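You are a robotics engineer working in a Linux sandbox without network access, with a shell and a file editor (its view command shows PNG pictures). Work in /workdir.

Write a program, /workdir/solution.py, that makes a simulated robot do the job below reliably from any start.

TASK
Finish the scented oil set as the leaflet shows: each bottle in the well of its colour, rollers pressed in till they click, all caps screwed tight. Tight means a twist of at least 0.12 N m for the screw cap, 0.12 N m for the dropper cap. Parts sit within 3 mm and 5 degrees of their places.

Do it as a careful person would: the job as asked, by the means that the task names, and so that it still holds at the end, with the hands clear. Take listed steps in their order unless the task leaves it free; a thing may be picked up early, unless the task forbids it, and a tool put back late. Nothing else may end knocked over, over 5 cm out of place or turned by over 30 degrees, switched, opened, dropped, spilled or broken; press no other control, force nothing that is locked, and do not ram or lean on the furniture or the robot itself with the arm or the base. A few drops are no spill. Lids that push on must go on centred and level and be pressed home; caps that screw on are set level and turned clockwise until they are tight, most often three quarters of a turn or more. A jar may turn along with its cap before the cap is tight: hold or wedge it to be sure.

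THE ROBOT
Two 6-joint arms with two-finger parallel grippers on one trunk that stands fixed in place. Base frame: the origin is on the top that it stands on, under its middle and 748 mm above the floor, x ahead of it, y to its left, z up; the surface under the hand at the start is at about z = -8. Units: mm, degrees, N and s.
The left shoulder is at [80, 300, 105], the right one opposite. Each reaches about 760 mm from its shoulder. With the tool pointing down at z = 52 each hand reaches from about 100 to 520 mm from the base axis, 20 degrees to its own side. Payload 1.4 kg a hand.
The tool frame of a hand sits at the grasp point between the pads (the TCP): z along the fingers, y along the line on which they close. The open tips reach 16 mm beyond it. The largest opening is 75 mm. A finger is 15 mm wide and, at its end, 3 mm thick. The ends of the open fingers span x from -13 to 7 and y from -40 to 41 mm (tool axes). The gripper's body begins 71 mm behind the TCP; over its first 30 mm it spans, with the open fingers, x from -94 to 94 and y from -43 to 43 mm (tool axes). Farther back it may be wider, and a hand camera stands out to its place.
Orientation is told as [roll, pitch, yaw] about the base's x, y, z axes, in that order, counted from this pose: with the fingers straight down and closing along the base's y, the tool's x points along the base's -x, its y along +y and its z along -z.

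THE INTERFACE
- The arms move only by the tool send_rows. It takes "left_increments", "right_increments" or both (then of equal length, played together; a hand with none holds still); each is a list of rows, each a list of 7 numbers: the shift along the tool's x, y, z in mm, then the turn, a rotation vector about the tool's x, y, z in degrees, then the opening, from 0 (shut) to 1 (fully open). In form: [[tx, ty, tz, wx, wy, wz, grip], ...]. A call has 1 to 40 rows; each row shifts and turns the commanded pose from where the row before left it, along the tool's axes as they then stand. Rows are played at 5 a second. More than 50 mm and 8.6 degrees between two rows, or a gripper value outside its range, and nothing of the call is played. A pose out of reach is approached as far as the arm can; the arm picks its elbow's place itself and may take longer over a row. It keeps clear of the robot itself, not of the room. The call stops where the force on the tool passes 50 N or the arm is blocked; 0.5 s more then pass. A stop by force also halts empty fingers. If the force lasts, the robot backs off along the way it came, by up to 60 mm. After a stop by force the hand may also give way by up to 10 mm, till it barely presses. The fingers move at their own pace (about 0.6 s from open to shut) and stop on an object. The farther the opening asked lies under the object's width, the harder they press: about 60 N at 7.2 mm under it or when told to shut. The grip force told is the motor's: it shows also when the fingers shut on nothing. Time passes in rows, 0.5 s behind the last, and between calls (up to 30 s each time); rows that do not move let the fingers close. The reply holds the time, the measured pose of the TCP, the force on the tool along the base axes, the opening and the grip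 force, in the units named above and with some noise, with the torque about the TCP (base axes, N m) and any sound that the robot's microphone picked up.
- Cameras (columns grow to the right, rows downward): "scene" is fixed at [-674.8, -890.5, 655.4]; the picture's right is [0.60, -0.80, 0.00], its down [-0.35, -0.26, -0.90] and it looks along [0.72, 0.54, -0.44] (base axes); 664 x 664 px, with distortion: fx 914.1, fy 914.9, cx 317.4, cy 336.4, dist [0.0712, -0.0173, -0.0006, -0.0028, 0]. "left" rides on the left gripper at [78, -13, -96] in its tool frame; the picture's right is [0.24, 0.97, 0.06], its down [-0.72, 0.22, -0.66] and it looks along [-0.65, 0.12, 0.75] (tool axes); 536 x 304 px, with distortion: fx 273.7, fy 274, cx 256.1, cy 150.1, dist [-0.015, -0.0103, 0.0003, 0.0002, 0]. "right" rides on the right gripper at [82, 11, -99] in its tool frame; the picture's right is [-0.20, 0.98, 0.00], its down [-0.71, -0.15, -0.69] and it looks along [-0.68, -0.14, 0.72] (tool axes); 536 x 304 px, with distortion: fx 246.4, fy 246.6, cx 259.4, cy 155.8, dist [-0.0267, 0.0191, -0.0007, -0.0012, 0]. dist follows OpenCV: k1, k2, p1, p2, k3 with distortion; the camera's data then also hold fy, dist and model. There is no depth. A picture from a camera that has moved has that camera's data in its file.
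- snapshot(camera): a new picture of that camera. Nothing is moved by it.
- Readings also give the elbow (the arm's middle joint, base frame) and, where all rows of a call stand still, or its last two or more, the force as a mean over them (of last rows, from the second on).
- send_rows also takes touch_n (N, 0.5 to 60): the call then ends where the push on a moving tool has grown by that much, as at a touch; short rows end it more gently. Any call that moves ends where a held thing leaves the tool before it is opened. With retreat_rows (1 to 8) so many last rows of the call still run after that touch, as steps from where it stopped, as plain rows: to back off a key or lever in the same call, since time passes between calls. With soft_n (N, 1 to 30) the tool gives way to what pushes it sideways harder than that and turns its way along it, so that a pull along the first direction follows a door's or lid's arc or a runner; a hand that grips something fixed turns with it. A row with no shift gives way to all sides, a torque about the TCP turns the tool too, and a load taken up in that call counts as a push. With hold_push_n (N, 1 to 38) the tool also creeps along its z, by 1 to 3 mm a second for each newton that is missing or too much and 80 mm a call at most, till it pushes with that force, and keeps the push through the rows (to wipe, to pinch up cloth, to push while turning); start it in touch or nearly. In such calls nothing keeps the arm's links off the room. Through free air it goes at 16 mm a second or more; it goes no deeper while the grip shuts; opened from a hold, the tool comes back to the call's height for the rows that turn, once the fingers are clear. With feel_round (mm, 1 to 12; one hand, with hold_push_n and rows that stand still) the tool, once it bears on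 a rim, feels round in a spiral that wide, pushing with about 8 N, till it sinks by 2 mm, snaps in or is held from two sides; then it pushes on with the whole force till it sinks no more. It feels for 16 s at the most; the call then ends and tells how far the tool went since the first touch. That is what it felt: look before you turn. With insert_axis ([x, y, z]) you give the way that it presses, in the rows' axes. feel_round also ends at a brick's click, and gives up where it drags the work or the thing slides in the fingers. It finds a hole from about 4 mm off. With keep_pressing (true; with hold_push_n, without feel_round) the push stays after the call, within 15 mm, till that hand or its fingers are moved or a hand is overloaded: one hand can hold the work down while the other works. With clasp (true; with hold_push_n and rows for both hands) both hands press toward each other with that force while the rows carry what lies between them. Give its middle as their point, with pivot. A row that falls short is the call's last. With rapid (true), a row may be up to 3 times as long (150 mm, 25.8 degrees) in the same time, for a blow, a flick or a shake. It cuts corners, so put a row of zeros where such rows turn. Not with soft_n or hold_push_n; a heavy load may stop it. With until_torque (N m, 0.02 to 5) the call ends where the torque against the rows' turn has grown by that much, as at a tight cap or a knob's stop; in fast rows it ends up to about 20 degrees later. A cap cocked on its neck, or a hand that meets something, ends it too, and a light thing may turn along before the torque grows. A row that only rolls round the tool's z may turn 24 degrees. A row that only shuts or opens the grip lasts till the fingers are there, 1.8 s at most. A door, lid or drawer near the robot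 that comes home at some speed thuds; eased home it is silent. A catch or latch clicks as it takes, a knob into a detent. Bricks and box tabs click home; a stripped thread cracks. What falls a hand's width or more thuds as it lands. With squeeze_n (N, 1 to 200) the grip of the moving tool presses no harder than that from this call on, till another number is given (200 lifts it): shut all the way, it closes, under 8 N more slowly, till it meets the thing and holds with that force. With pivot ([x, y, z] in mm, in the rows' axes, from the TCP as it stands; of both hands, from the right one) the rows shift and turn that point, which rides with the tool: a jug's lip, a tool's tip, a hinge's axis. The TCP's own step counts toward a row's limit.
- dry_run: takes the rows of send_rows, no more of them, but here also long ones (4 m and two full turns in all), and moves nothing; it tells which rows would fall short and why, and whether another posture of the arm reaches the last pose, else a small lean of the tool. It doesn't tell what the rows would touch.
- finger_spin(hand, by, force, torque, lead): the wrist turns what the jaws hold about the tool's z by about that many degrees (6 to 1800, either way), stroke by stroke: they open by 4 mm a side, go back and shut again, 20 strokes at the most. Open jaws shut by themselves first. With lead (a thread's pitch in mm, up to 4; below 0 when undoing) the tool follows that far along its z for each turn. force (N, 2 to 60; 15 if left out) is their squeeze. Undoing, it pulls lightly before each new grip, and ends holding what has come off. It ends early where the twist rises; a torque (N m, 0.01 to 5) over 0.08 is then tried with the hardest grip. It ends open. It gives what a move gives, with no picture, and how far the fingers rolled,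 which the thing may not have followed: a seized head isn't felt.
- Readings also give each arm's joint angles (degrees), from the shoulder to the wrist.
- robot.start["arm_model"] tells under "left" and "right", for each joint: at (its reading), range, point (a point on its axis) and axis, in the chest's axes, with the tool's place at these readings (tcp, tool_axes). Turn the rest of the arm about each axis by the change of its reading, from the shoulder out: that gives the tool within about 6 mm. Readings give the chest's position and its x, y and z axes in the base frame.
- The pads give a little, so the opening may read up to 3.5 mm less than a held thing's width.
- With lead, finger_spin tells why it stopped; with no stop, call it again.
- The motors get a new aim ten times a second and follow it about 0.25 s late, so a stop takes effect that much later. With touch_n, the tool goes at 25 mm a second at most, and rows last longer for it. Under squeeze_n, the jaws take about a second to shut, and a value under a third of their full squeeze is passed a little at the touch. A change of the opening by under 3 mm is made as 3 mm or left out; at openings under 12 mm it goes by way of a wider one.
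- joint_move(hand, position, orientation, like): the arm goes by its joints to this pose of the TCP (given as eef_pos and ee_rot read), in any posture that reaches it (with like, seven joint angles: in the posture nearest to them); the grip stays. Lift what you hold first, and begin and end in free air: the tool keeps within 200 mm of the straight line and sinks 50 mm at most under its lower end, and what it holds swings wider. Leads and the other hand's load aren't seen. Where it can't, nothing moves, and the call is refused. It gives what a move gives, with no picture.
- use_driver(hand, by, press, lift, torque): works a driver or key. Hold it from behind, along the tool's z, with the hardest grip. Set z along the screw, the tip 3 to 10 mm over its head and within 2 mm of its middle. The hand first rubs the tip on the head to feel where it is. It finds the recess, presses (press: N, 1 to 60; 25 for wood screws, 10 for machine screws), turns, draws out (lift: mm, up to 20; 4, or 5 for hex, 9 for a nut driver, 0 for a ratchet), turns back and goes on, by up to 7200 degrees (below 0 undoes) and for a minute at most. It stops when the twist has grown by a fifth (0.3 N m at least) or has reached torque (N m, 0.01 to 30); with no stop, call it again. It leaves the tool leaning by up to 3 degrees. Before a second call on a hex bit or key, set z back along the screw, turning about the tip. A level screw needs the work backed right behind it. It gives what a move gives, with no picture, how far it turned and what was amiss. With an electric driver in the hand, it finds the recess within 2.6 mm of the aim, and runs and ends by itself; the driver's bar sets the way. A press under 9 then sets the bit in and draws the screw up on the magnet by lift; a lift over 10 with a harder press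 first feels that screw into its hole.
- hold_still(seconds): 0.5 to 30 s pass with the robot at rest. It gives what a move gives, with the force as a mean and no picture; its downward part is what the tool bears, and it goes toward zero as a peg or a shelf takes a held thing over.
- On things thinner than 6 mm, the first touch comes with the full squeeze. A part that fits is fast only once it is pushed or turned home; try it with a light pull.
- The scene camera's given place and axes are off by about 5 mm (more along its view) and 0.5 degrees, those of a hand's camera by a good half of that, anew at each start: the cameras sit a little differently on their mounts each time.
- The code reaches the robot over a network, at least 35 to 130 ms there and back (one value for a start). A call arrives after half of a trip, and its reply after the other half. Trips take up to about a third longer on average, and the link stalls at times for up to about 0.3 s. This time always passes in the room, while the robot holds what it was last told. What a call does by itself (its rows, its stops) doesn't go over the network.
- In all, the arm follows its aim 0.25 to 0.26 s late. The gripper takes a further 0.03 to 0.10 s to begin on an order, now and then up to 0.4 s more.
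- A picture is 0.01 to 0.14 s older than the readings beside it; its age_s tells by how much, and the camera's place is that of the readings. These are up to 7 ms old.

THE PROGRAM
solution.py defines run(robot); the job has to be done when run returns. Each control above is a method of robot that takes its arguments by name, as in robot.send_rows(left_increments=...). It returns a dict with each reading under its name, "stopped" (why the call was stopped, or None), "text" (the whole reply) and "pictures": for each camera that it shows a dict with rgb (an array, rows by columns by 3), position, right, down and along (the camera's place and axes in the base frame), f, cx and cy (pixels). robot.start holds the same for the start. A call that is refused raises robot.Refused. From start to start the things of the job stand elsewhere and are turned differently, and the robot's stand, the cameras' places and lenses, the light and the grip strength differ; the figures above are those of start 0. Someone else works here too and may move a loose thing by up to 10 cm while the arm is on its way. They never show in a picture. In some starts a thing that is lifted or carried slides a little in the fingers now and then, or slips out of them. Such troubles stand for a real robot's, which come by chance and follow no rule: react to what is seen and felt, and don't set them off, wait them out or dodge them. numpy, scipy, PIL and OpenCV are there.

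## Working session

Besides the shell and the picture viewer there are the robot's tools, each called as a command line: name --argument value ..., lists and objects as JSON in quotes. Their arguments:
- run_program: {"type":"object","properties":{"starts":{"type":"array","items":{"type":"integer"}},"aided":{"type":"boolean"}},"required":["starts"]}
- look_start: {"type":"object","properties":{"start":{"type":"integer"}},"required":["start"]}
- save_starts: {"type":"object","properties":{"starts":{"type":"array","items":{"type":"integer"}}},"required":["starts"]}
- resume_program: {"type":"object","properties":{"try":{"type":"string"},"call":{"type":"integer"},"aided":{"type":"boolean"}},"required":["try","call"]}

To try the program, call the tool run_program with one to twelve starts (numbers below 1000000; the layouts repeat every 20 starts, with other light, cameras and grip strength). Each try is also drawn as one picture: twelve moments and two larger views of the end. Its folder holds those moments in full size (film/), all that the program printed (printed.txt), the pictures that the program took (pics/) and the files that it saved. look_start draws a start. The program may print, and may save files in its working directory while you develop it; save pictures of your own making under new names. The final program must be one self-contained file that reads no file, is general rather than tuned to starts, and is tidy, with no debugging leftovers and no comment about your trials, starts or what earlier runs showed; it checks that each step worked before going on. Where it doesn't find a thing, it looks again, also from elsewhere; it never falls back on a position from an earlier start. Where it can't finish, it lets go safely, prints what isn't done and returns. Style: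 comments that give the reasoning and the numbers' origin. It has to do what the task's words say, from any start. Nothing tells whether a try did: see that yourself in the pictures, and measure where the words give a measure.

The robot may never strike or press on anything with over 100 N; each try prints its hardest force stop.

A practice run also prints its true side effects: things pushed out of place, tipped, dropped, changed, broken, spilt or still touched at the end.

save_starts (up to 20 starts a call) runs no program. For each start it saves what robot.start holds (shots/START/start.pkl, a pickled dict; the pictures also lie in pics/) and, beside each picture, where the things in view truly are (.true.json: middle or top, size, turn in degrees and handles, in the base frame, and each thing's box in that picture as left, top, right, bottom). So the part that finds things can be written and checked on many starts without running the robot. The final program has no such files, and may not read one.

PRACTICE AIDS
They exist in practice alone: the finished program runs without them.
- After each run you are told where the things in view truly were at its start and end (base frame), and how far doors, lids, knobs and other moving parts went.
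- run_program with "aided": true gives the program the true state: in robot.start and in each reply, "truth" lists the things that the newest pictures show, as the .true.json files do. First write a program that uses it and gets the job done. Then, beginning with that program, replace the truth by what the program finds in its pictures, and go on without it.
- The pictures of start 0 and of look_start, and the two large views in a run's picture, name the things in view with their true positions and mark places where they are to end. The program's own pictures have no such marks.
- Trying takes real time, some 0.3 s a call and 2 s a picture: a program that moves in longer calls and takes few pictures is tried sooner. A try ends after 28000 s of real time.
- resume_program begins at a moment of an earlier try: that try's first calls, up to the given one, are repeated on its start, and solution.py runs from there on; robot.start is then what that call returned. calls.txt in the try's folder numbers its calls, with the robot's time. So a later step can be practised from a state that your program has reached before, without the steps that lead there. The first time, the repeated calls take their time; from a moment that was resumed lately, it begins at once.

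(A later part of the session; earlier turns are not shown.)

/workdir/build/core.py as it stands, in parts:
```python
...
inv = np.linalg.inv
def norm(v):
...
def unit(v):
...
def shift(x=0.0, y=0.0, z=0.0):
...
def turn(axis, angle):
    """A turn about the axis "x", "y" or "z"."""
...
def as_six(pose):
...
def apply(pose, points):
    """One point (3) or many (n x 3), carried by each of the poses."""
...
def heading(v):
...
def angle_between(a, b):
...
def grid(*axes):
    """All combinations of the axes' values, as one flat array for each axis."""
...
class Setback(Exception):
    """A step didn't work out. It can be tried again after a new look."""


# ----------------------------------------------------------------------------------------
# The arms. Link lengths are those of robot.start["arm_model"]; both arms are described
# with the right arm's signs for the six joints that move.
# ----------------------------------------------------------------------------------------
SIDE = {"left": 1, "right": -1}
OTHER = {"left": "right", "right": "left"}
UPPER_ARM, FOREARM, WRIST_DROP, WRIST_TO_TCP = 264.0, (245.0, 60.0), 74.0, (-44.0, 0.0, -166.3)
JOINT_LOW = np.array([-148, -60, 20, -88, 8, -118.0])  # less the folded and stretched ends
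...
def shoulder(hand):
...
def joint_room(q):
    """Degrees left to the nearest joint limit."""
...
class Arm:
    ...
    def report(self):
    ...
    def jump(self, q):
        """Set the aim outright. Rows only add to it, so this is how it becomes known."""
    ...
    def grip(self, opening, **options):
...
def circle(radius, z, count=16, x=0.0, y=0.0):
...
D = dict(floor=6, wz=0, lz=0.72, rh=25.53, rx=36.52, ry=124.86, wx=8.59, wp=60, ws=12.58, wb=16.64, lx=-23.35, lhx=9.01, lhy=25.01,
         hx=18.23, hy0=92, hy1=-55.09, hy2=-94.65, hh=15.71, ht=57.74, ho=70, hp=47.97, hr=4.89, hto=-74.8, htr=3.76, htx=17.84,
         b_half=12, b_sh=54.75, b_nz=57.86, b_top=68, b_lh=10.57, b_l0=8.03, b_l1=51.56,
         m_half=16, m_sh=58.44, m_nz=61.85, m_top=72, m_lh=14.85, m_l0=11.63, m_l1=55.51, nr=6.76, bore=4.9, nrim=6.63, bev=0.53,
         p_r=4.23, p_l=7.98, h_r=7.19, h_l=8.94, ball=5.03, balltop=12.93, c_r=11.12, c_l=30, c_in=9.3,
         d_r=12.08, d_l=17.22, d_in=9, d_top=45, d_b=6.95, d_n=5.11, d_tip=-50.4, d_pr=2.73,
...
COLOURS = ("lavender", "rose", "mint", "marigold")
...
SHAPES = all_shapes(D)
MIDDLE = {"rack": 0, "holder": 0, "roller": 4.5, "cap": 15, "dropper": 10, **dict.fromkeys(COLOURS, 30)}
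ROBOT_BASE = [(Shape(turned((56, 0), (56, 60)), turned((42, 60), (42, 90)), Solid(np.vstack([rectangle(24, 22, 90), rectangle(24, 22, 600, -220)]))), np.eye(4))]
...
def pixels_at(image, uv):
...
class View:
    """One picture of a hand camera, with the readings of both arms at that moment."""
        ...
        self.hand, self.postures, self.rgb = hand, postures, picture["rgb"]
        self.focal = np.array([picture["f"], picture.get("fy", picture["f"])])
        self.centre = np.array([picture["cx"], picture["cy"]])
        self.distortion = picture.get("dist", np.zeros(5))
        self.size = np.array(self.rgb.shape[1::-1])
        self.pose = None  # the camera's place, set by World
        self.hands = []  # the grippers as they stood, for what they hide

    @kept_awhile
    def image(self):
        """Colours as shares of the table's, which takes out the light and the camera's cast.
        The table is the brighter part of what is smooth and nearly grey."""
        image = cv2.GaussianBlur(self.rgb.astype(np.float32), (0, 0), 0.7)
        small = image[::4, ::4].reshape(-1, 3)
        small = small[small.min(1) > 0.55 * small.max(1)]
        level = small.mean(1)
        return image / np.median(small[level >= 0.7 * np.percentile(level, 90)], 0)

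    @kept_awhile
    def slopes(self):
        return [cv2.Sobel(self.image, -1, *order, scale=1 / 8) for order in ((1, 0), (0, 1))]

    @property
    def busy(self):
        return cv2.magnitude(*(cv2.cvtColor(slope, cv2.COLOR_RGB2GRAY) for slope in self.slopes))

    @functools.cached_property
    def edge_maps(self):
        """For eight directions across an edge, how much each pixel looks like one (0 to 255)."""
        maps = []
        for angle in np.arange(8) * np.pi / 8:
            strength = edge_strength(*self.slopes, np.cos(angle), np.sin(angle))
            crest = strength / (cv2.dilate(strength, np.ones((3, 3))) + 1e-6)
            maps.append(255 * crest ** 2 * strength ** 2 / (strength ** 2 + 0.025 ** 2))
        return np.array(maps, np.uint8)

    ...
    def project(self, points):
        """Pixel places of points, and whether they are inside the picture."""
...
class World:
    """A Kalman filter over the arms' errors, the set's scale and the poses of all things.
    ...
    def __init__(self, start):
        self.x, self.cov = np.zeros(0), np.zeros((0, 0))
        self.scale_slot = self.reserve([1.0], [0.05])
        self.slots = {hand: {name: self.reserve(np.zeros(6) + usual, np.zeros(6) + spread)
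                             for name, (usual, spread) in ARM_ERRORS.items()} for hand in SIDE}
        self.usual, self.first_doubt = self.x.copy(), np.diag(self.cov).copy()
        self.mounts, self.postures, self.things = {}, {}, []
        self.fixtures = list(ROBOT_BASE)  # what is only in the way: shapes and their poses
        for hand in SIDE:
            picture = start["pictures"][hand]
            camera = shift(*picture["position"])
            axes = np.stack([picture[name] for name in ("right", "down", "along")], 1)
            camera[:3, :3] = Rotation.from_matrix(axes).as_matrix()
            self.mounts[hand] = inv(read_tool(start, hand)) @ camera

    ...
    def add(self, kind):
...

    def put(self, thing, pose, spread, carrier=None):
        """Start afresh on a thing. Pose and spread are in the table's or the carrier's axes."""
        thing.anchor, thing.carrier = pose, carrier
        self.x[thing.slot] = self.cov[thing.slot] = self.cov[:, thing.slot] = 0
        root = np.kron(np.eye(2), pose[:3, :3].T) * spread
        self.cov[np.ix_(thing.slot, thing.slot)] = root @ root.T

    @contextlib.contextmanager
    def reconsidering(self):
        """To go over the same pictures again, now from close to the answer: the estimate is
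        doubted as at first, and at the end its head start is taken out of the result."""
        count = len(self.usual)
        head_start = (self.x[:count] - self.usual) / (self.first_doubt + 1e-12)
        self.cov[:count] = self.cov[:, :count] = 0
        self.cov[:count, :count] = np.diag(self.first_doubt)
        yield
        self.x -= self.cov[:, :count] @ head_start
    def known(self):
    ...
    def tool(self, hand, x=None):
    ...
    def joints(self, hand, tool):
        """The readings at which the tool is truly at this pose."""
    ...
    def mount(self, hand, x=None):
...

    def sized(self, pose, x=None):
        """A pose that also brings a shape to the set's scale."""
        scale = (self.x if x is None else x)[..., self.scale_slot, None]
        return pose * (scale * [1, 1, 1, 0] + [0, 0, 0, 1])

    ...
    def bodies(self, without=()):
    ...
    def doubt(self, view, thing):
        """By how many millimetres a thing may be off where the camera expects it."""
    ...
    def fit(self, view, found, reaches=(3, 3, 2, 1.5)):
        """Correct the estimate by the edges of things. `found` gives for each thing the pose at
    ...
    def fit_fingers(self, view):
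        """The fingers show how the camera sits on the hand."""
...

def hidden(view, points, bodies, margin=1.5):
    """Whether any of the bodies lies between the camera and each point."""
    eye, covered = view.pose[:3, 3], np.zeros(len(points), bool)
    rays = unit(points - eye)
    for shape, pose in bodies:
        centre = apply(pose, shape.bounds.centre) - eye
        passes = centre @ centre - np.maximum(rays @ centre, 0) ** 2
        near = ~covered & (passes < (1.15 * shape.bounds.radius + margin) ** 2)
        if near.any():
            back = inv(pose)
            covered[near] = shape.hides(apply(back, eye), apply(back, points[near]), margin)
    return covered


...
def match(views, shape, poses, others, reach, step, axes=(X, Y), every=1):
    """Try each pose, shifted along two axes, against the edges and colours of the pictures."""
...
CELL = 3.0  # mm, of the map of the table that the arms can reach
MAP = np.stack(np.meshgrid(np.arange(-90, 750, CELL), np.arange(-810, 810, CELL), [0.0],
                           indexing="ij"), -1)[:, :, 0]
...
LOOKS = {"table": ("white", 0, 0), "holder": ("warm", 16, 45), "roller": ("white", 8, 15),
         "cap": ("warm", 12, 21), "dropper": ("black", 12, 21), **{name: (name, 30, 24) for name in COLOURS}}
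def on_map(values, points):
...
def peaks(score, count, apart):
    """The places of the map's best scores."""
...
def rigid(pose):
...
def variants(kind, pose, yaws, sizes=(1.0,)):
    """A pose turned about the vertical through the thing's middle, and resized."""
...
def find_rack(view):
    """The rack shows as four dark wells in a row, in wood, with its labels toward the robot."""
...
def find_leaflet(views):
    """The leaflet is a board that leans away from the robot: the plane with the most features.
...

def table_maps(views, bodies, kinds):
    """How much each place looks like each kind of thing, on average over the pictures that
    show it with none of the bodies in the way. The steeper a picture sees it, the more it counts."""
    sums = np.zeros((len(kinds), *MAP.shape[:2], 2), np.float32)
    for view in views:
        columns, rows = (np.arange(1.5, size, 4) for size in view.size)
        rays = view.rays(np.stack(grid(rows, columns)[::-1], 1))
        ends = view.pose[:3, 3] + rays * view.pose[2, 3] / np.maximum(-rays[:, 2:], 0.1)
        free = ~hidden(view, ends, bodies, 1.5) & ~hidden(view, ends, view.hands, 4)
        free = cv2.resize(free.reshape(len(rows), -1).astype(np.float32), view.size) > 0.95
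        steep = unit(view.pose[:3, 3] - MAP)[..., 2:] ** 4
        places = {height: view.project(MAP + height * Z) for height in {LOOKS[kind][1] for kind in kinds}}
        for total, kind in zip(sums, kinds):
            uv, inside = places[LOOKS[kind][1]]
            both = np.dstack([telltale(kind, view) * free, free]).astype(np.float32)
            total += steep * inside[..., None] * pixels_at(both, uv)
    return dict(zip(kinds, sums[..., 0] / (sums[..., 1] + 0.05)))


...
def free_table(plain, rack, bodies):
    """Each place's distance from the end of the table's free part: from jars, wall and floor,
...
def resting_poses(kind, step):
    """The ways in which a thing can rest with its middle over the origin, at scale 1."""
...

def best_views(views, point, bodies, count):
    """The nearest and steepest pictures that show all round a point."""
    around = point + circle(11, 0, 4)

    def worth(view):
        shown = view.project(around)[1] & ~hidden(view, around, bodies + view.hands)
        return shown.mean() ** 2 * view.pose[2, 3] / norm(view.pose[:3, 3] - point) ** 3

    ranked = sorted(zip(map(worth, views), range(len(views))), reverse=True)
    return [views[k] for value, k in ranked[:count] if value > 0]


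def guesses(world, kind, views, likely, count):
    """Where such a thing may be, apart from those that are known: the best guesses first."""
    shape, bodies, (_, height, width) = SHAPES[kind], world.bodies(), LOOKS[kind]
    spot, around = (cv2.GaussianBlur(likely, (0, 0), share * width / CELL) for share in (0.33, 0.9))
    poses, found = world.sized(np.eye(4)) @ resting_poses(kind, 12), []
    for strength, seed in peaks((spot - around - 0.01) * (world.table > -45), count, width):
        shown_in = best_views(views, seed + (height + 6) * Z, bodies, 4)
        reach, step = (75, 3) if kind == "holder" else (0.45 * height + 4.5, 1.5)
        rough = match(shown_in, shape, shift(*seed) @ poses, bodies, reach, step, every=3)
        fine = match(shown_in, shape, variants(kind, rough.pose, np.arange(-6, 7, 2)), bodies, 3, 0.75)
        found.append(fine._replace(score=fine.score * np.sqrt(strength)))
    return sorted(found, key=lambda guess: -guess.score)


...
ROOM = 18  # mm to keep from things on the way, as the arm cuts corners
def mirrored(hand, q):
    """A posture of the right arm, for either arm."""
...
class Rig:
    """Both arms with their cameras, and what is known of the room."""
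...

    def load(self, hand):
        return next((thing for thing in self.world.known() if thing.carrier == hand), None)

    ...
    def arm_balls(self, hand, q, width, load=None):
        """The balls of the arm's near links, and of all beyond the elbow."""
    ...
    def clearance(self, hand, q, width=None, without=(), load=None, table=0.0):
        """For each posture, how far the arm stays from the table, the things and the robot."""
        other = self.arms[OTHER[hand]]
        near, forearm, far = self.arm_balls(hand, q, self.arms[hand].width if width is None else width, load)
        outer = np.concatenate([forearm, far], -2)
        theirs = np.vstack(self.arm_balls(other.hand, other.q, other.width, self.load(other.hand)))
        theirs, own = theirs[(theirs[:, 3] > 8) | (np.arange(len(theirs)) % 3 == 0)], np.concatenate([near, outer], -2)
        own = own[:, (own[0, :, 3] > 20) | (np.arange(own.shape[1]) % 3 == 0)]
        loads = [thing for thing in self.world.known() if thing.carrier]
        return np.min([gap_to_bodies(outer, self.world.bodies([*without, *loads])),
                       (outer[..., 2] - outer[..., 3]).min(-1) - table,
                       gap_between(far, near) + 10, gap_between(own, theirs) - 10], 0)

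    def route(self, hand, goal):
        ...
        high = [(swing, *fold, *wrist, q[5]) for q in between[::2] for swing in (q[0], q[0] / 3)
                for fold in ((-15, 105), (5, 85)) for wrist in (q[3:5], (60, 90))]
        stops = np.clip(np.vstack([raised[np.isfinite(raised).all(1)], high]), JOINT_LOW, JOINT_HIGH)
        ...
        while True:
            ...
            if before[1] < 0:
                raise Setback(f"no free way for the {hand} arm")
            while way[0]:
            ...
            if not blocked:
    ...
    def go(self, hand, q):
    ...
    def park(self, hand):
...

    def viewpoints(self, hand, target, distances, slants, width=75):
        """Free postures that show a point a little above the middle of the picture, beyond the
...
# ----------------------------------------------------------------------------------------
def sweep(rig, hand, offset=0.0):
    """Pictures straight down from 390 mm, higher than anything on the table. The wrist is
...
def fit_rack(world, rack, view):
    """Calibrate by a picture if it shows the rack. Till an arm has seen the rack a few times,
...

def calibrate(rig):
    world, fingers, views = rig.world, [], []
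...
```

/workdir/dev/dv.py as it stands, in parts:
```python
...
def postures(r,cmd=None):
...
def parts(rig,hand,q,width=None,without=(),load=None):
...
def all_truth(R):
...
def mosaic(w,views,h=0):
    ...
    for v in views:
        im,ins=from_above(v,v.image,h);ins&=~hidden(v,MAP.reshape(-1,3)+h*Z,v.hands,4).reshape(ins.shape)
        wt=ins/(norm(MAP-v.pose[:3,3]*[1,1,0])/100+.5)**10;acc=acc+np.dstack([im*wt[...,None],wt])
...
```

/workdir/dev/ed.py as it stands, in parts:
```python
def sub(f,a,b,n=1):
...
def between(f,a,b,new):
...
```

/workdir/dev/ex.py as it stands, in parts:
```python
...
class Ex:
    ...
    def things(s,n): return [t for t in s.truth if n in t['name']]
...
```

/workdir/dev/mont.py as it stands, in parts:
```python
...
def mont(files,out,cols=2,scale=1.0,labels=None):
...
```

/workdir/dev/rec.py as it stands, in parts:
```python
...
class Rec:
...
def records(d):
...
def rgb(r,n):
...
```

View /workdir/tmp/m.png

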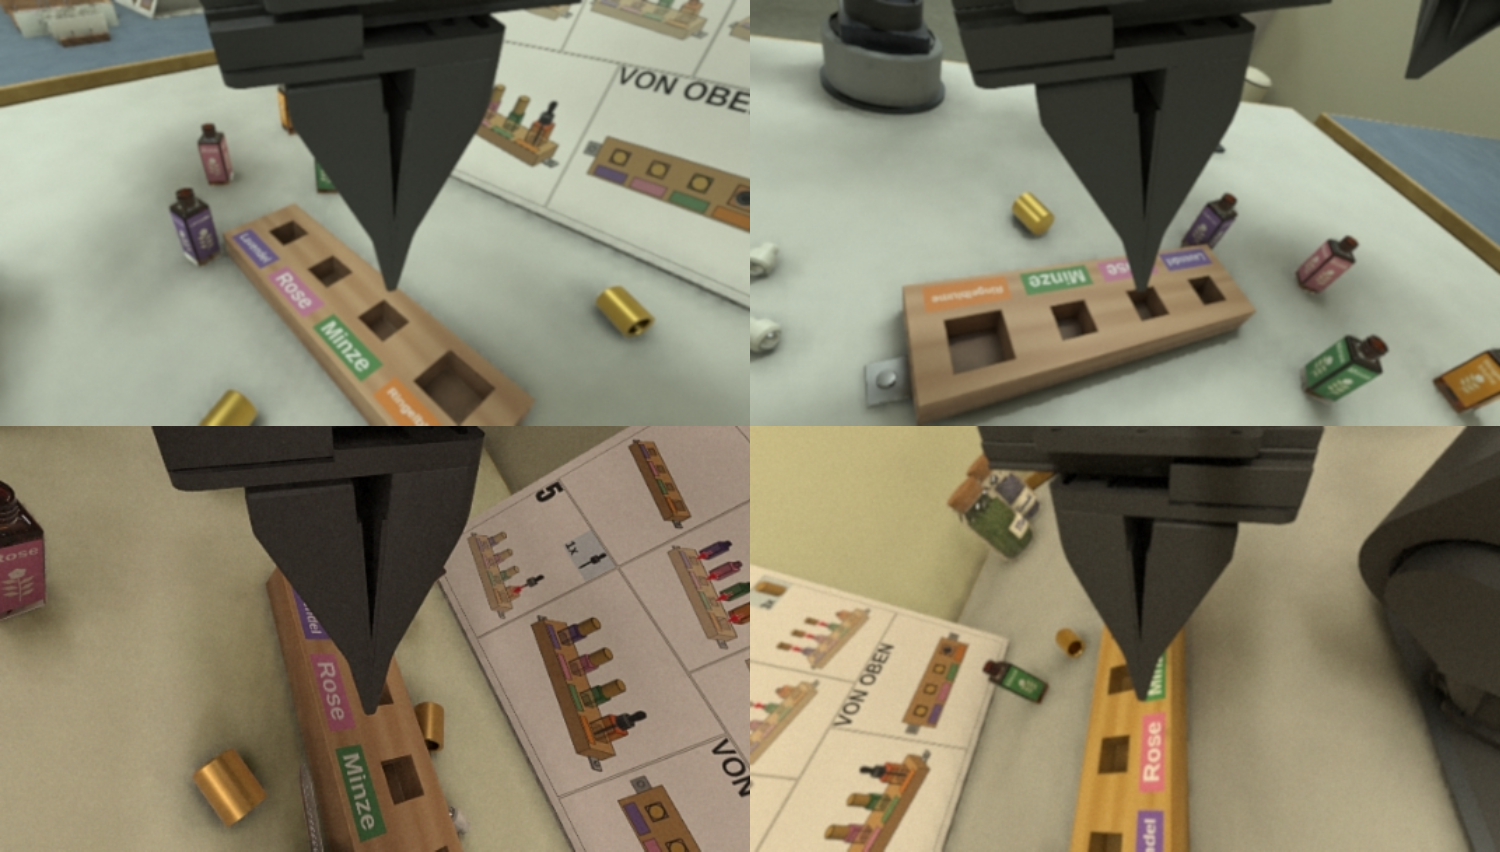

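```bash
cd /workdir; cat > tmp/p.py <<'E'
import sys;sys.path.insert(0,'dev')
from ed import *
import re
# hidden takes an eye
sub('d_world.py','''def hidden(view, points, bodies, margin=1.5):
    """Whether any of the bodies lies between the camera and each point."""
    eye, covered = view.pose[:3, 3], np.zeros(len(points), bool)
    rays = unit(points - eye)''','''def hidden(eye, points, bodies, margin=1.5):
    """Whether any of the bodies lies between the eye and each point."""
    rays, covered = unit(points - eye), np.zeros(len(points), bool)''')
for f in ('d_world.py','e_find.py'): sub(f,'hidden(view, ','hidden(view.eye, ',0)
for f in ('d_world.py','e_find.py'): sub(f,'view.pose[:3, 3]','view.eye',0)
sub('d_world.py','''    @kept_awhile
    def image(self):''','''    @property
    def eye(self):
        return self.pose[:3, 3]

    @kept_awhile
    def image(self):''')
sub('d_world.py','''    @contextlib.contextmanager
    def reconsidering''','''    def pin(self, thing):
        """Measure all else from this thing, by taking its pose as exact."""
        shared = self.cov[:, thing.slot]
        self.cov -= shared @ np.linalg.pinv(shared[thing.slot], 1e-9) @ shared.T

    @contextlib.contextmanager
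    def reconsidering''')
sub('d_world.py','''        self.fixtures = list(ROBOT_BASE)  # what is only in the way: shapes and their poses
''','''        self.fixtures = list(ROBOT_BASE)  # what is only in the way: shapes and their poses
        self.table = np.full(MAP.shape[:2], 999.0)  # each place's distance from the free part's end
''')
sub('d_world.py','''    def sized(self, pose, x=None):''','''    def middle(self, thing):
        return apply(self.sized(self.pose(thing)), MIDDLE[thing.kind] * Z)

    def sized(self, pose, x=None):''')
sub('f_rig.py','''                       (outer[..., 2] - outer[..., 3]).min(-1) - table,
''','''                       (np.minimum(outer[..., 2] - table, unexplored) - outer[..., 3]).min(-1),
''')
sub('f_rig.py','''        loads = [thing for thing in self.world.known() if thing.carrier]
''','''        loads = [thing for thing in self.world.known() if thing.carrier]
        # Ahead, whatever ends the free table may be a jar, and those are up to 160 mm tall.
        unexplored = np.max([on_map(self.world.table, outer[..., :3]) + 20, outer[..., 2] - 160, 450 - outer[..., 0]], 0)
''')
between('f_rig.py','    def viewpoints(',None,'''    def viewpoints(self, hand, target, distances, slants):
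        """Postures that show a point a little above the middle of the picture, beyond the
        fingers, and the camera's places. `slants` are angles of the sight from the vertical."""
        around, slant, roll, distance = grid(np.arange(0, 360, 20), slants, np.arange(0, 360, 30), distances)
        cameras = (shift(*target) @ turn("z", around) @ turn("x", 180 + slant) @ turn("z", roll)
                   @ shift(z=-distance) @ turn("x", -12))
        q = self.world.joints(hand, cameras @ inv(self.world.mount(hand)))
        good = joint_room(q) > 3
        return q[good], cameras[good, :3, 3]

    def go_to_best(self, hand, q, merits, headroom=0.0, room=ROOM):
        """Go to the best of the postures that is free. Returns whether there was one."""
        ranked = q[np.argsort(-merits)[:np.isfinite(merits).sum()]]
        for first in range(0, min(len(ranked), 900), 30):
            batch = ranked[first:first + 30]
            for posture in batch[self.clearance(hand, batch, table=headroom) > room][:1]:
                with contextlib.suppress(NoWay):
                    self.go(hand, posture)
                    return True
        return False


''')
sub('f_rig.py','raise Setback(f"no free way','raise NoWay(f"no free way')
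sub('a_head.py','''new look."""
''','''new look."""


class NoWay(Setback):
    """An arm can't get somewhere; it hasn't moved."""


def log(*a): pass  # DEV
def checkpoint(*a): pass  # DEV
''')
sub('e_find.py','''def table_maps(views, bodies, kinds):''','''def table_maps(views, bodies, kinds):''')
sub('e_find.py','''def best_views(''','''def best_pose(views, kind, poses, bodies, reach, step):
    """Search by shifting the poses over the table, first coarsely and then finely."""
    rough = match(views, SHAPES[kind], poses, bodies, reach, step, every=3)
    return match(views, SHAPES[kind], variants(kind, rough.pose, np.arange(-8, 9, 2)), bodies, 3, 0.6)


def best_views(''')
between('e_find.py','def guesses(',None,'''def guesses(world, kind, views, count):
    """Where such a thing may be, apart from those that are known: the best guesses first."""
    bodies, (_, height, width) = world.bodies(), LOOKS[kind]
    likely = table_maps(views, bodies, [kind])[kind]
    spot, around = (cv2.GaussianBlur(likely, (0, 0), share * width / CELL) for share in (0.33, 0.9))
    poses, found = world.sized(np.eye(4)) @ resting_poses(kind, 12), []
    reach, step = (75, 3) if kind == "holder" else (0.45 * height + 4.5, 1.5)
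    for strength, seed in peaks((spot - around - 0.01) * (world.table > -45), count, width):
        shown_in = best_views(views, seed + (height + 6) * Z, bodies, 4)
        guess = best_pose(shown_in, kind, shift(*seed) @ poses, bodies, reach, step)
        found.append((guess.score * np.sqrt(strength), guess))
    return [guess for _, guess in sorted(found, key=lambda pair: -pair[0])]


''')
sub('e_find.py','free = ~hidden(view.eye, ends, bodies, 1.5)','free = ~hidden(view.eye, ends, bodies, 1.5 + view.eye[2] / 150)')
between('g_survey.py','def calibrate(',None,'''def circle_rack(rig, hand, rack, earlier):
    """Pictures of the rack from eight postures as unlike each other as can be, which tells the
    joints' errors apart. The hand stays above the bottles and short of the leaflet."""
    pose = rig.world.pose(rack)
    rig.park(OTHER[hand])
    q = rig.viewpoints(hand, apply(pose, D["rh"] * Z), [260, 300], [0, 20, 40])[0]
    far = rig.arm_balls(hand, q, 0)[2]
    q = q[(apply(inv(pose), far[..., :3])[..., 0] + far[..., 3]).max(1) < 150]
    views = [view for view in earlier if view.hand == hand]
    for _ in range(8 if len(q) else 0):
        unlike = norm((q[:, None] - [view.postures[hand].q for view in views]) * [2, 2, 2, 1, 1, 0.7])
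        if rig.go_to_best(hand, q, unlike.min(1), HEADROOM + 12):
            views.append(rig.look(hand))
            fit_rack(rig.world, rack, views[-1])
    return [view for view in views if view not in earlier]


def calibrate(rig):
    """Find the rack and learn the arms' errors from it. Returns it and the pictures."""
    world, fingers, views, sightings = rig.world, [], [], []
    for hand, arm in rig.arms.items():
        arm.jump(mirrored(hand, [0, -5, 100, 80, 90, 0]))
    for hand, arm in rig.arms.items():
        for opening in (75, 50, 25, 12):
            arm.grip(opening)
            fingers.append(rig.look(hand))
            world.fit_fingers(fingers[-1])
        arm.grip(0)
    for offset in (0, 11):
        views += sweep(rig, "left", offset) + sweep(rig, "right", offset)
        sightings = [(found, view) for view in views if (found := find_rack(view)) and found.score > 0.45]
        if sightings:
            break
    else:
        raise Setback("the rack wasn't found")
    found, view = max(sightings, key=lambda sighting: sighting[0].score)
    rack, vague = world.add("rack"), [30, 30, 0, 0, 0, 5]
    world.put(rack, rigid(found.pose), vague)
    world.enter(view)
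    world.fit(view, {rack: found.pose})
    for view in sorted(views, key=lambda view: norm(view.eye - found.pose[:3, 3])):
        fit_rack(world, rack, view)
    rig.catch_up()
    views = circle_rack(rig, "right", rack, views) + circle_rack(rig, "left", rack, views) + views
    with world.reconsidering():
        world.put(rack, world.pose(rack), vague)
        for view in fingers:
            world.fit_fingers(view)
        for view in views:
            fit_rack(world, rack, view)
    world.pin(rack)
    for view in views:
        world.enter(view)
    rig.catch_up()
    return rack, views


def map_room(world, rack, views):
    """Enter what is only in the way: the leaflet, the end of the free table and the holder."""
    world.fixtures += find_leaflet(views)
    world.table = free_table(table_maps(views, [], ["table"])["table"], world.pose(rack), world.bodies())
    for guess in guesses(world, "holder", views, 3)[:1]:
        log("holder", guess.score)  # DEV
        if guess.score > 0.3:
            world.put(world.add("holder"), rigid(guess.pose), [2, 2, 0, 0, 0, 1.5])


def read_labels(world, rack, views):
    """The middle of each colour's well, in the rack's axes. The wide well is marigold's."""
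    pose, fits = world.sized(world.pose(rack)), collections.Counter()
    places = [k * D["wp"] for k in (1.5, 0.5, -0.5, -1.5)]
    for y in places[:3]:
        spots = apply(pose, np.stack(grid(D["lx"] + np.array([-6, 6]), y + np.arange(-20, 21, 5), [D["rh"]]), 1))
        for view in best_views(views, spots.mean(0), [], 6):
            for colour in COLOURS[:3]:
                fits[colour, y] += pixels_at(view.colour(colour), view.project(spots)[0]).mean()
    order = max(itertools.permutations(COLOURS[:3]), key=lambda order: sum(fits[pair] for pair in zip(order, places)))
    log("labels", [int(v) for v in fits.values()])  # DEV
    return {colour: np.array([D["wx"], y, D["floor"]]) for colour, y in zip((*order, "marigold"), places)}


def track(world, view, thing):
    """Look for a thing near where it is expected, and correct the estimate by it.
    Returns how well it fits (0 to 1), or None if too little of it is in sight."""
    pose = world.sized(world.pose(thing))
    if thing.carrier:
        pads = world.tool(thing.carrier) @ shift(z=10)
        poses = pads @ turn("y", [0, -3, 3, -6, 6]) @ inv(pads) @ pose
    else:
        poses = variants(thing.kind, pose, [0, -3, 3])
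    reach = min(2 + 2.5 * world.doubt(view, thing), 9)
    found = match([view], thing.shape, poses, world.bodies([thing]), reach, 0.5, view.pose[:3, :2].T)
    world.surprise = 0  # DEV
    if found.count >= 15 and found.score > SEEN:
        world.fit(view, {thing: found.pose})
    log("  track", view.hand, thing.kind, np.array([found.score, found.edges, found.colour]), int(found.count), round(world.surprise), as_six(inv(rigid(pose)) @ world.pose(thing)))  # DEV
    return found.score if found.count >= 15 else None


def observe(rig, hand):
    """A new picture, with the arm's calibration brought up to date by the rack and the holder."""
    view = rig.look(hand)
    for thing in rig.world.known():
        if thing.kind in ("rack", "holder"):
            fit_rack(rig.world, thing, view)
    return view


def views_round(rig, point, distances):
    """Pictures of a point from one side after another, for as long as more are asked for."""
    world, sides = rig.world, []
    headroom = HEADROOM * any(thing.kind in COLOURS and thing.anchor is None for thing in world.things)
    for hand in sorted(SIDE, key=lambda hand: abs(norm(shoulder(hand) - point) - 280)):
        rig.park(OTHER[hand])
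        q, eyes = rig.viewpoints(hand, point, distances, [8, 24, 40])
        shown = np.mean([~hidden(spot, eyes, world.bodies(), -1) for spot in point + circle(8, 0, 6)], 0)
        while len(q):
            unlike = np.min([angle_between(eyes - point, side) for side in sides] + [45 + 0 * shown], 0)
            merits = 6 * shown + unlike / 15 - norm(eyes - point) / 40 - norm(q - rig.arms[hand].q) / 150
            if not rig.go_to_best(hand, q, np.where(unlike > 10, merits, -np.inf), headroom):
                break
            view = observe(rig, hand)
            sides.append(view.eye - point)
            yield view


def confirm(rig, thing, point):
    """Look closely whether such a thing rests at a point, and if so, enter its pose."""
    world, kind, views = rig.world, thing.kind, []
    poses = shift(*point[:2]) @ world.sized(np.eye(4)) @ resting_poses(kind, 10)
    for view, needed in zip(itertools.islice(views_round(rig, point, [165, 195, 235, 290, 360]), 3), (0.8, 0.9, 1)):
        views.append(view)
        found = best_pose(views, kind, poses, world.bodies(), 13, 1.0)
        log("confirm", kind, point, np.array([found.score, found.edges, found.colour]), int(found.count), apply(found.pose, MIDDLE[kind] * Z) - point, round(heading(found.pose[:3, 2])))  # DEV
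        if found.score < needed * FOUND:
            return False
    if views:
        world.put(thing, rigid(found.pose), [2, 2, 0.2, 0, 0, 5])
        for view in views[::-1]:
            world.enter(view)
            track(world, view, thing)
        rig.catch_up()
    return bool(views)


def find(rig, things, views):
    """Find lost things of one kind, from the likely places in some pictures."""
    world, kind, tried = rig.world, things[0].kind, []
    lost = list(things)
    for guess in guesses(world, kind, views, 8 + 3 * len(things)):
        point = apply(guess.pose, MIDDLE[kind] * Z)
        if lost and guess.score > 0.2 and all(norm(point - other) > 13 for other in tried):
            tried.append(world.middle(lost.pop()) if confirm(rig, lost[-1], point) else point)
    return not lost


''')
sub('g_survey.py','def sweep(','''HEADROOM = 75  # mm: while a bottle's place is unknown, the hands keep above its height
SEEN, FOUND = 0.4, 0.5  # scores for a thing where it is expected, and for one that is sought


def sweep(''')
sub('f_rig.py','''    def load(self, hand):''','''    def catch_up(self):
        """Return to the present after going over older pictures."""
        for arm in self.arms.values():
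            arm.report()

    def load(self, hand):''')
E
python3 tmp/p.py; sed -i 's/hidden(v,MAP/hidden(v.eye,MAP/' dev/dv.py
cat > dev/go.py <<'E'
"""Dev wrapper: recording, log file, checkpoints."""
import sys;sys.path[:0]=['/workdir/build','/workdir/dev']
from dv import *
import core
def begin(robot,ck=None):
    r=robot if isinstance(robot,Replay) else Rec(robot);t0=time.time();live=isinstance(r,Rec)
    f=open('log.txt' if live else '/workdir/tmp/log.txt','w')
    if live: shutil.copy('/workdir/build/core.py','core_used.txt')
    def log(*a): print(r.n,*[round(float(x),2) if isinstance(x,(float,np.floating)) else x for x in a],file=f,flush=True)
    def checkpoint(obj,label=''):
        log('CHECKPOINT',label,'real',round(time.time()-t0),'cpu',round(time.process_time()))
        if live: pickle.dump(obj,open(f'ck{r.n}.pkl','wb'))
    core.log,core.checkpoint=log,checkpoint
    if ck is None: return r
    job=pickle.load(open(ck,'rb'));rig=job.rig if hasattr(job,'rig') else job
    rig.robot=r
    for a in rig.arms.values(): a.robot=r
    if live: open('from.txt','w').write(ck)
    return r,job
_look=Rig.look
def look(s,hand):
    v=_look(s,hand);v.n=s.robot.n;flush(s);s.__dict__['_v']=None;PEND[:]=[v,s.world];return v
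PEND=[]
def flush(s=None):
    pass
def save_view(w,v):
    if os.path.exists('rec.pkl'):
        with open('views.pkl','ab') as f: pickle.dump((v.n,{k:x for k,x in v.__dict__.items() if k not in('rgb','edge_maps','tints')},[(t.kind,w.sized(w.pose(t)),t.carrier) for t in w.known()]),f)
_enter=World.enter
def enter(w,v):
    _enter(w,v)
    if hasattr(v,'n'): save_view(w,v)
def look(s,hand):
    v=_look(s,hand);v.n=s.robot.n;save_view(s.world,v);return v
Rig.look=look;World.enter=enter
E
cat > solution.py <<'E'
import sys;sys.path[:0]=['/workdir/build','/workdir/dev']
from go import *
def run(robot):
    t=time.time();r=begin(robot);rig=Rig(r);w=rig.world
    rig.rack,views=calibrate(rig);map_room(w,rig.rack,views);rig.wells=read_labels(w,rig.rack,views)
    rig.parts={k:[w.add(k) for _ in range(n)] for k,n in (*[(c,1) for c in COLOURS],('cap',3),('dropper',1),('roller',3))}
    for k,T in rig.parts.items():
        if not find(rig,T,views): print('MISS',k)
    rig.park('left');rig.park('right');core.checkpoint(rig)
    print(round(time.time()-t),r.n)
E
./build.sh; python3 -c "
import sys;sys.path[:0]=['build','dev']
import go"
```

```text
(no output)
```

run_program --starts '[10,0,3,9]' --aided true

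```text
start 10: the program ran to its end; ended at 271 s after 169 calls; force stops 0; side effects: none; picture: runs/013_start10/film.png
truly, at the start (base frame, mm): lavender oil bottle middle [255.0, 235.0, 27.0], turned 10.0 degrees; rose oil bottle middle [319.0, 339.0, 27.0], turned 52.0 degrees; mint oil bottle middle [399.0, 252.0, 27.0], turned 139.0 degrees; marigold oil bottle middle [455.0, 400.0, 28.0], turned -13.0 degrees; roller insert middle [247.0, -318.0, 1.0], turned 64.0 degrees; screw cap middle [282.0, -129.0, 5.0], turned -19.0 degrees; roller insert middle [273.0, -78.0, 1.0], turned -137.0 degrees; screw cap middle [206.0, 87.0, 5.0], turned -159.0 degrees; roller insert middle [224.0, -81.0, 1.0], turned 156.0 degrees; screw cap middle [453.0, -19.0, 5.0], turned -117.0 degrees; dropper cap middle [427.0, -319.0, 6.0], turned -45.0 degrees; leaflet middle [618.0, 139.0, 131.0], turned -86.0 degrees; lavender jar middle [618.0, -433.0, 57.0], turned -55.0 degrees; mint jar middle [703.0, -341.0, 68.0], turned -145.0 degrees; camomile jar middle [672.0, 576.0, 68.0], turned -111.0 degrees
truly, at the end (base frame, mm): lavender oil bottle middle [255.0, 235.0, 27.0], turned 10.0 degrees; rose oil bottle middle [319.0, 339.0, 27.0], turned 52.0 degrees; mint oil bottle middle [399.0, 252.0, 27.0], turned 139.0 degrees; marigold oil bottle middle [455.0, 400.0, 28.0], turned -13.0 degrees; roller insert middle [247.0, -318.0, 1.0], turned 64.0 degrees; screw cap middle [282.0, -129.0, 5.0], turned -19.0 degrees; roller insert middle [273.0, -78.0, 1.0], turned -137.0 degrees; screw cap middle [206.0, 87.0, 5.0], turned -159.0 degrees; roller insert middle [224.0, -81.0, 1.0], turned 156.0 degrees; screw cap middle [453.0, -19.0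, 5.0], turned -117.0 degrees; dropper cap middle [427.0, -319.0, 6.0], turned -45.0 degrees; lavender jar middle [618.0, -433.0, 57.0], turned -55.0 degrees
MISS lavender
MISS rose
MISS mint
MISS marigold
MISS cap
MISS dropper
MISS roller
205 169

start 0: the program ran to its end; ended at 355 s after 196 calls; force stops 0; side effects: none; picture: runs/013_start0/film.png
truly, at the start (base frame, mm): lavender oil bottle middle [445.0, -69.0, 25.0], turned -160.0 degrees; rose oil bottle middle [180.0, -6.0, 25.0], turned -168.0 degrees; mint oil bottle middle [222.0, 9.0, 25.0], turned -88.0 degrees; marigold oil bottle middle [388.0, 117.0, 27.0], turned -35.0 degrees; screw cap middle [122.0, -543.0, 3.0], turned 76.0 degrees; roller insert middle [416.0, -208.0, -1.0], turned -83.0 degrees; screw cap middle [310.0, -224.0, 3.0], turned -91.0 degrees; roller insert middle [221.0, -379.0, -1.0], turned -42.0 degrees; screw cap middle [203.0, -531.0, 3.0], turned -143.0 degrees; dropper cap middle [335.0, -338.0, 4.0], turned -168.0 degrees; leaflet middle [561.0, -281.0, 133.0], turned -109.0 degrees; camomile jar middle [712.0, 309.0, 67.0], turned -70.0 degrees; mint jar middle [559.0, -597.0, 67.0], turned -170.0 degrees
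truly, at the end (base frame, mm): lavender oil bottle middle [445.0, -69.0, 25.0], turned -160.0 degrees; rose oil bottle middle [180.0, -6.0, 25.0], turned -168.0 degrees; mint oil bottle middle [222.0, 9.0, 25.0], turned -88.0 degrees; marigold oil bottle middle [388.0, 117.0, 27.0], turned -35.0 degrees; screw cap middle [122.0, -543.0, 3.0], turned 76.0 degrees; roller insert middle [416.0, -208.0, -1.0], turned -83.0 degrees; screw cap middle [310.0, -224.0, 3.0], turned -91.0 degrees; roller insert middle [221.0, -379.0, -1.0], turned -42.0 degrees; screw cap middle [203.0, -531.0, 3.0], turned -143.0 degrees; dropper cap middle [335.0, -338.0, 4.0], turned -168.0 degrees; lavender jar middle [423.0, -712.0, 62.0], turned -133.0 degrees; leaflet middle [561.0, -281.0, 133.0], turned -109.0 degrees; mint jar middle [559.0, -597.0, 67.0], turned -170.0 degrees
MISS lavender
MISS rose
MISS mint
MISS marigold
MISS cap
MISS dropper
MISS roller
248 196

start 3: the program ran to its end; ended at 322 s after 183 calls; force stops 0; side effects: none; picture: runs/013_start3/film.png
truly, at the start (base frame, mm): lavender oil bottle middle [404.0, 75.0, 30.0], turned -34.0 degrees; rose oil bottle middle [507.0, 371.0, 30.0], turned -45.0 degrees; mint oil bottle middle [284.0, 151.0, 30.0], turned -83.0 degrees; marigold oil bottle middle [195.0, 109.0, 32.0], turned -91.0 degrees; roller insert middle [431.0, -180.0, 4.0], turned 157.0 degrees; screw cap middle [422.0, -70.0, 8.0], turned -55.0 degrees; roller insert middle [513.0, 9.0, 4.0], turned 23.0 degrees; screw cap middle [233.0, -187.0, 8.0], turned -13.0 degrees; roller insert middle [252.0, 108.0, 4.0], turned -117.0 degrees; screw cap middle [231.0, 46.0, 8.0], turned 73.0 degrees; dropper cap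 middle [337.0, -124.0, 9.0], turned 139.0 degrees; mint jar middle [686.0, -288.0, 68.0], turned -154.0 degrees; lavender jar middle [642.0, -456.0, 60.0], turned -39.0 degrees; leaflet middle [649.0, 26.0, 128.0], turned -89.0 degrees
truly, at the end (base frame, mm): lavender oil bottle middle [404.0, 75.0, 30.0], turned -34.0 degrees; rose oil bottle middle [507.0, 371.0, 30.0], turned -45.0 degrees; mint oil bottle middle [284.0, 151.0, 30.0], turned -83.0 degrees; marigold oil bottle middle [195.0, 109.0, 32.0], turned -91.0 degrees; roller insert middle [431.0, -180.0, 4.0], turned 157.0 degrees; screw cap middle [422.0, -70.0, 8.0], turned -55.0 degrees; roller insert middle [513.0, 9.0, 4.0], turned 23.0 degrees; screw cap middle [233.0, -187.0, 8.0], turned -13.0 degrees; roller insert middle [252.0, 108.0, 4.0], turned -117.0 degrees; screw cap middle [231.0, 46.0, 8.0], turned 73.0 degrees; dropper cap middle [337.0, -124.0, 9.0], turned 139.0 degrees; lavender jar middle [642.0, -456.0, 60.0], turned -39.0 degrees
MISS lavender
MISS rose
MISS mint
MISS cap
MISS dropper
MISS roller
224 183

start 9: the program ran to its end; ended at 303 s after 184 calls; force stops 0; side effects: none; picture: runs/013_start9/film.png
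truly, at the start (base frame, mm): lavender oil bottle middle [489.0, 178.0, 35.0], turned -43.0 degrees; rose oil bottle middle [351.0, 298.0, 35.0], turned -166.0 degrees; mint oil bottle middle [474.0, 133.0, 35.0], turned 86.0 degrees; marigold oil bottle middle [621.0, 331.0, 38.0], turned -131.0 degrees; roller insert middle [358.0, -88.0, 8.0], turned -31.0 degrees; screw cap middle [397.0, 3.0, 12.0], turned -20.0 degrees; roller insert middle [182.0, 20.0, 8.0], turned -58.0 degrees; screw cap middle [255.0, 102.0, 12.0], turned -122.0 degrees; roller insert middle [400.0, 82.0, 8.0], turned -58.0 degrees; screw cap middle [123.0, -75.0, 12.0], turned -4.0 degrees; dropper cap middle [387.0, -293.0, 13.0], turned -128.0 degrees; mint jar middle [604.0, -403.0, 76.0], turned -153.0 degrees; lavender jar middle [620.0, -561.0, 67.0], turned -138.0 degrees; leaflet middle [655.0, -22.0, 141.0], turned -95.0 degrees
truly, at the end (base frame, mm): lavender oil bottle middle [489.0, 178.0, 35.0], turned -43.0 degrees; rose oil bottle middle [351.0, 298.0, 35.0], turned -166.0 degrees; mint oil bottle middle [474.0, 133.0, 35.0], turned 86.0 degrees; marigold oil bottle middle [621.0, 331.0, 38.0], turned -131.0 degrees; roller insert middle [358.0, -88.0, 8.0], turned -31.0 degrees; screw cap middle [397.0, 3.0, 12.0], turned -20.0 degrees; roller insert middle [182.0, 20.0, 8.0], turned -58.0 degrees; screw cap middle [255.0, 102.0, 12.0], turned -122.0 degrees; roller insert middle [400.0, 82.0, 8.0], turned -58.0 degrees; screw cap middle [123.0, -75.0, 12.0], turned -4.0 degrees; dropper cap middle [387.0, -293.0, 13.0], turned -128.0 degrees; mint jar middle [604.0, -403.0, 76.0], turned -153.0 degrees; lavender jar middle [620.0, -561.0, 67.0], turned -138.0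 degrees
MISS lavender
MISS rose
MISS mint
MISS cap
MISS dropper
MISS roller
226 184
```

```bash
cd /workdir; cut -c1-120 runs/013_start10/log.txt | head -32; grep -A3 marigold runs/013_start3/log.txt | head
```

```text
115 holder 0.67
115 labels [1511, 0, 0, 0, 1426, 0, 0, 0, 1208]
117 confirm lavender [255.6  237.    28.44] [0.42 0.54 0.6 ] 206 [0. 0. 0.] 0
119 confirm lavender [255.6  237.    28.44] [0.37 0.52 0.5 ] 413 [0. 0. 0.] 0
121 confirm rose [318.9  341.1   28.43] [0.37 0.52 0.51] 251 [1. 0. 0.] 0
123 confirm mint [399.6  254.4   28.43] [0.17 0.47 0.14] 110 [1. 0. 0.] 0
125 confirm marigold [454.5  402.    28.43] [0.45 0.49 0.84] 270 [ 1.6 -0.4  0. ] 0
127 confirm marigold [454.5  402.    28.43] [0.4  0.49 0.66] 494 [1. 0. 0.] 0
129 confirm cap [206.4   88.5   10.54] [0.45 0.54 0.7 ] 120 [-0.6 -0.   0. ] 22
131 confirm cap [206.4   88.5   10.54] [0.42 0.53 0.63] 266 [ 0. -0.  0.] 22
134 confirm cap [ 284.4  -127.5    10.54] [0.51 0.6  0.71] 123 [-0.6 -0.4 -0. ] 160
136 confirm cap [ 284.4  -127.5    10.54] [0.38 0.46 0.69] 225 [-1.  -1.2 -0. ] 154
138 confirm cap [453.6  -17.1   10.54] [0.36 0.55 0.43] 103 [ 1.   0.6 -0. ] -120
141 confirm cap [449.4  409.5   14.22] [0.31 0.37 0.69] 133 [ 6.4   2.   -3.68] 112
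144 confirm dropper [ 438.   -326.1    11.45] [0.48 0.51 0.88] 156 [-0.4  0.6  0. ] -46
146 confirm dropper [ 438.   -326.1    11.45] [0.45 0.5  0.82] 311 [0.2 0.2 0. ] -46
148 confirm dropper [ 494.4  -558.3    11.45] [0.17 0.18 0.9 ] 157 [9.6 1.6 0. ] -160
150 confirm roller [ 252.   -325.5    11.83] [0.34 0.36 0.88] 105 [ 7.    9.2  -5.01] -22
152 confirm roller [275.4  -74.4    6.82] [0.39 0.4  0.97] 66 [-4.6  -1.6   5.01] 0
154 confirm roller [ 51.   -46.5    6.82] [0.35 0.36 0.92] 124 [-1.6  4.8  0. ] 140
156 confirm roller [226.5  -81.     6.82] [0.39 0.39 0.97] 130 [-2.4  1.4  0. ] -118
158 confirm roller [ 389.1  -246.9     6.82] [0.33 0.37 0.78] 123 [-1.4  4.4  0. ] 176
160 confirm roller [ 448.5  -354.      6.82] [0.19 0.2  0.92] 82 [-10.8    8.8    5.01] 0
162 confirm roller [ 631.5  -396.9     6.82] [0.25 0.28 0.8 ] 110 [ 12. -11.   0.] -144
165 confirm roller [654.6  612.9    6.82] [0.32 0.32 0.96] 116 [-12.4  -8.    0. ] 72
168 confirm roller [444.3   -7.2   11.83] [0.29 0.35 0.69] 118 [-0.   -7.   -5.01] 146
169 CHECKPOINT  real 205 cpu 39
123 confirm marigold [187.5  108.6   29.11] [0.52 0.55 0.88] 276 [0.  0.6 0. ] 0
125 confirm marigold [187.5  108.6   29.11] [0.53 0.59 0.8 ] 525 [-1.  0.  0.] 0
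127 confirm marigold [187.5  108.6   29.11] [0.53 0.59 0.82] 789 [-1.  0.  0.] 0
127   track left marigold [0.52 0.57 0.83] 264 0 [ 0.04 -0.53 -0.04  0.    0.    0.43]
127   track left marigold [0.57 0.59 0.93] 239 2 [-0.03  0.   -0.05  0.    0.    0.05]
127   track left marigold [0.54 0.64 0.71] 265 7 [ 0.21  0.12  0.04  0.    0.   -0.06]
130 confirm cap [414.6  -69.6   10.78] [0.45 0.53 0.7 ] 119 [0. 0. 0.] 124
132 confirm cap [414.6  -69.6   10.78] [0.36 0.47 0.59] 248 [-0.4  0.   0. ] -54
134 confirm cap [ 226.5  -186.9    10.78] [0.55 0.61 0.82] 147 [-2.  -0.6  0. ] 166
```

```bash
cd /workdir; cat >> dev/dv.py <<'E'
class Run:
    """Views of a run as last entered, by call number."""
    def __init__(s,d):
        s.d=d if '/' in d else '/workdir/runs/'+d;s.R=records(s.d);s.V={}
        with open(s.d+'/views.pkl','rb') as f:
            while True:
                try: n,v,t=pickle.load(f);s.V[n]=(v,t)
                except (EOFError,pickle.UnpicklingError): break
        s.log=[l.rstrip() for l in open(s.d+'/log.txt')]
    def view(s,n):
        v=View.__new__(View);v.__dict__.update(s.V[n][0]);v.rgb=rgb(s,n);v.things=s.V[n][1];return v
    def world(s,n):
        class W:
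            def bodies(_): return [(SHAPES[k],p) for k,p,c in s.V[n][1]]
        return W()
    def crop(s,n,p=None,half=40,out=300,over=True):
        v=s.view(n)
        if p is None: p=v.hands[2 if v.hand=='left' else 5][1][:3]@[0,0,25,1]
        if isinstance(p,str): p=v.hands[2 if p=='left' else 5][1][:3]@[0,0,20,1]
        im=crop(v,p,half,out,s.world(n) if over else None);cv2.putText(im,str(n),(3,14),0,.45,(0,255,255));return im
    def full(s,n,sc=1):
        im=cv2.resize(rgb(s,n)[::-1,::-1,::-1],None,fx=sc,fy=sc,interpolation=cv2.INTER_AREA);cv2.putText(im,str(n),(3,14),0,.45,(0,255,255));return im
    def ck(s,n=None):
        n=n or max(int(os.path.basename(f)[2:-4]) for f in glob.glob(s.d+'/ck*.pkl'));return pickle.load(open(f'{s.d}/ck{n}.pkl','rb'))
E
cat > tmp/b.py <<'E'
import sys;sys.path.insert(0,'dev')
from dv import *
import re
ims=[]
for s in (10,9):
    r=Run(f'013_start{s}')
    for l in r.log:
        if ' confirm ' in l:
            n=int(l.split()[0]);p=np.array(re.search(r'\[(.*?)\]',l)[1].split(),float);k=l.split()[2]
            T=[t for t in all_truth(r.R) if t['kind']==k and norm(p[:2]-t['centre'][:2])<30]
            if T: ims.append(r.crop(n,p,{'roller':20,'cap':25}.get(k,45),240,False))
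mont(ims[:30],'tmp/m.png',6,1)
E
python3 tmp/b.py
```

```text
(no output)
```

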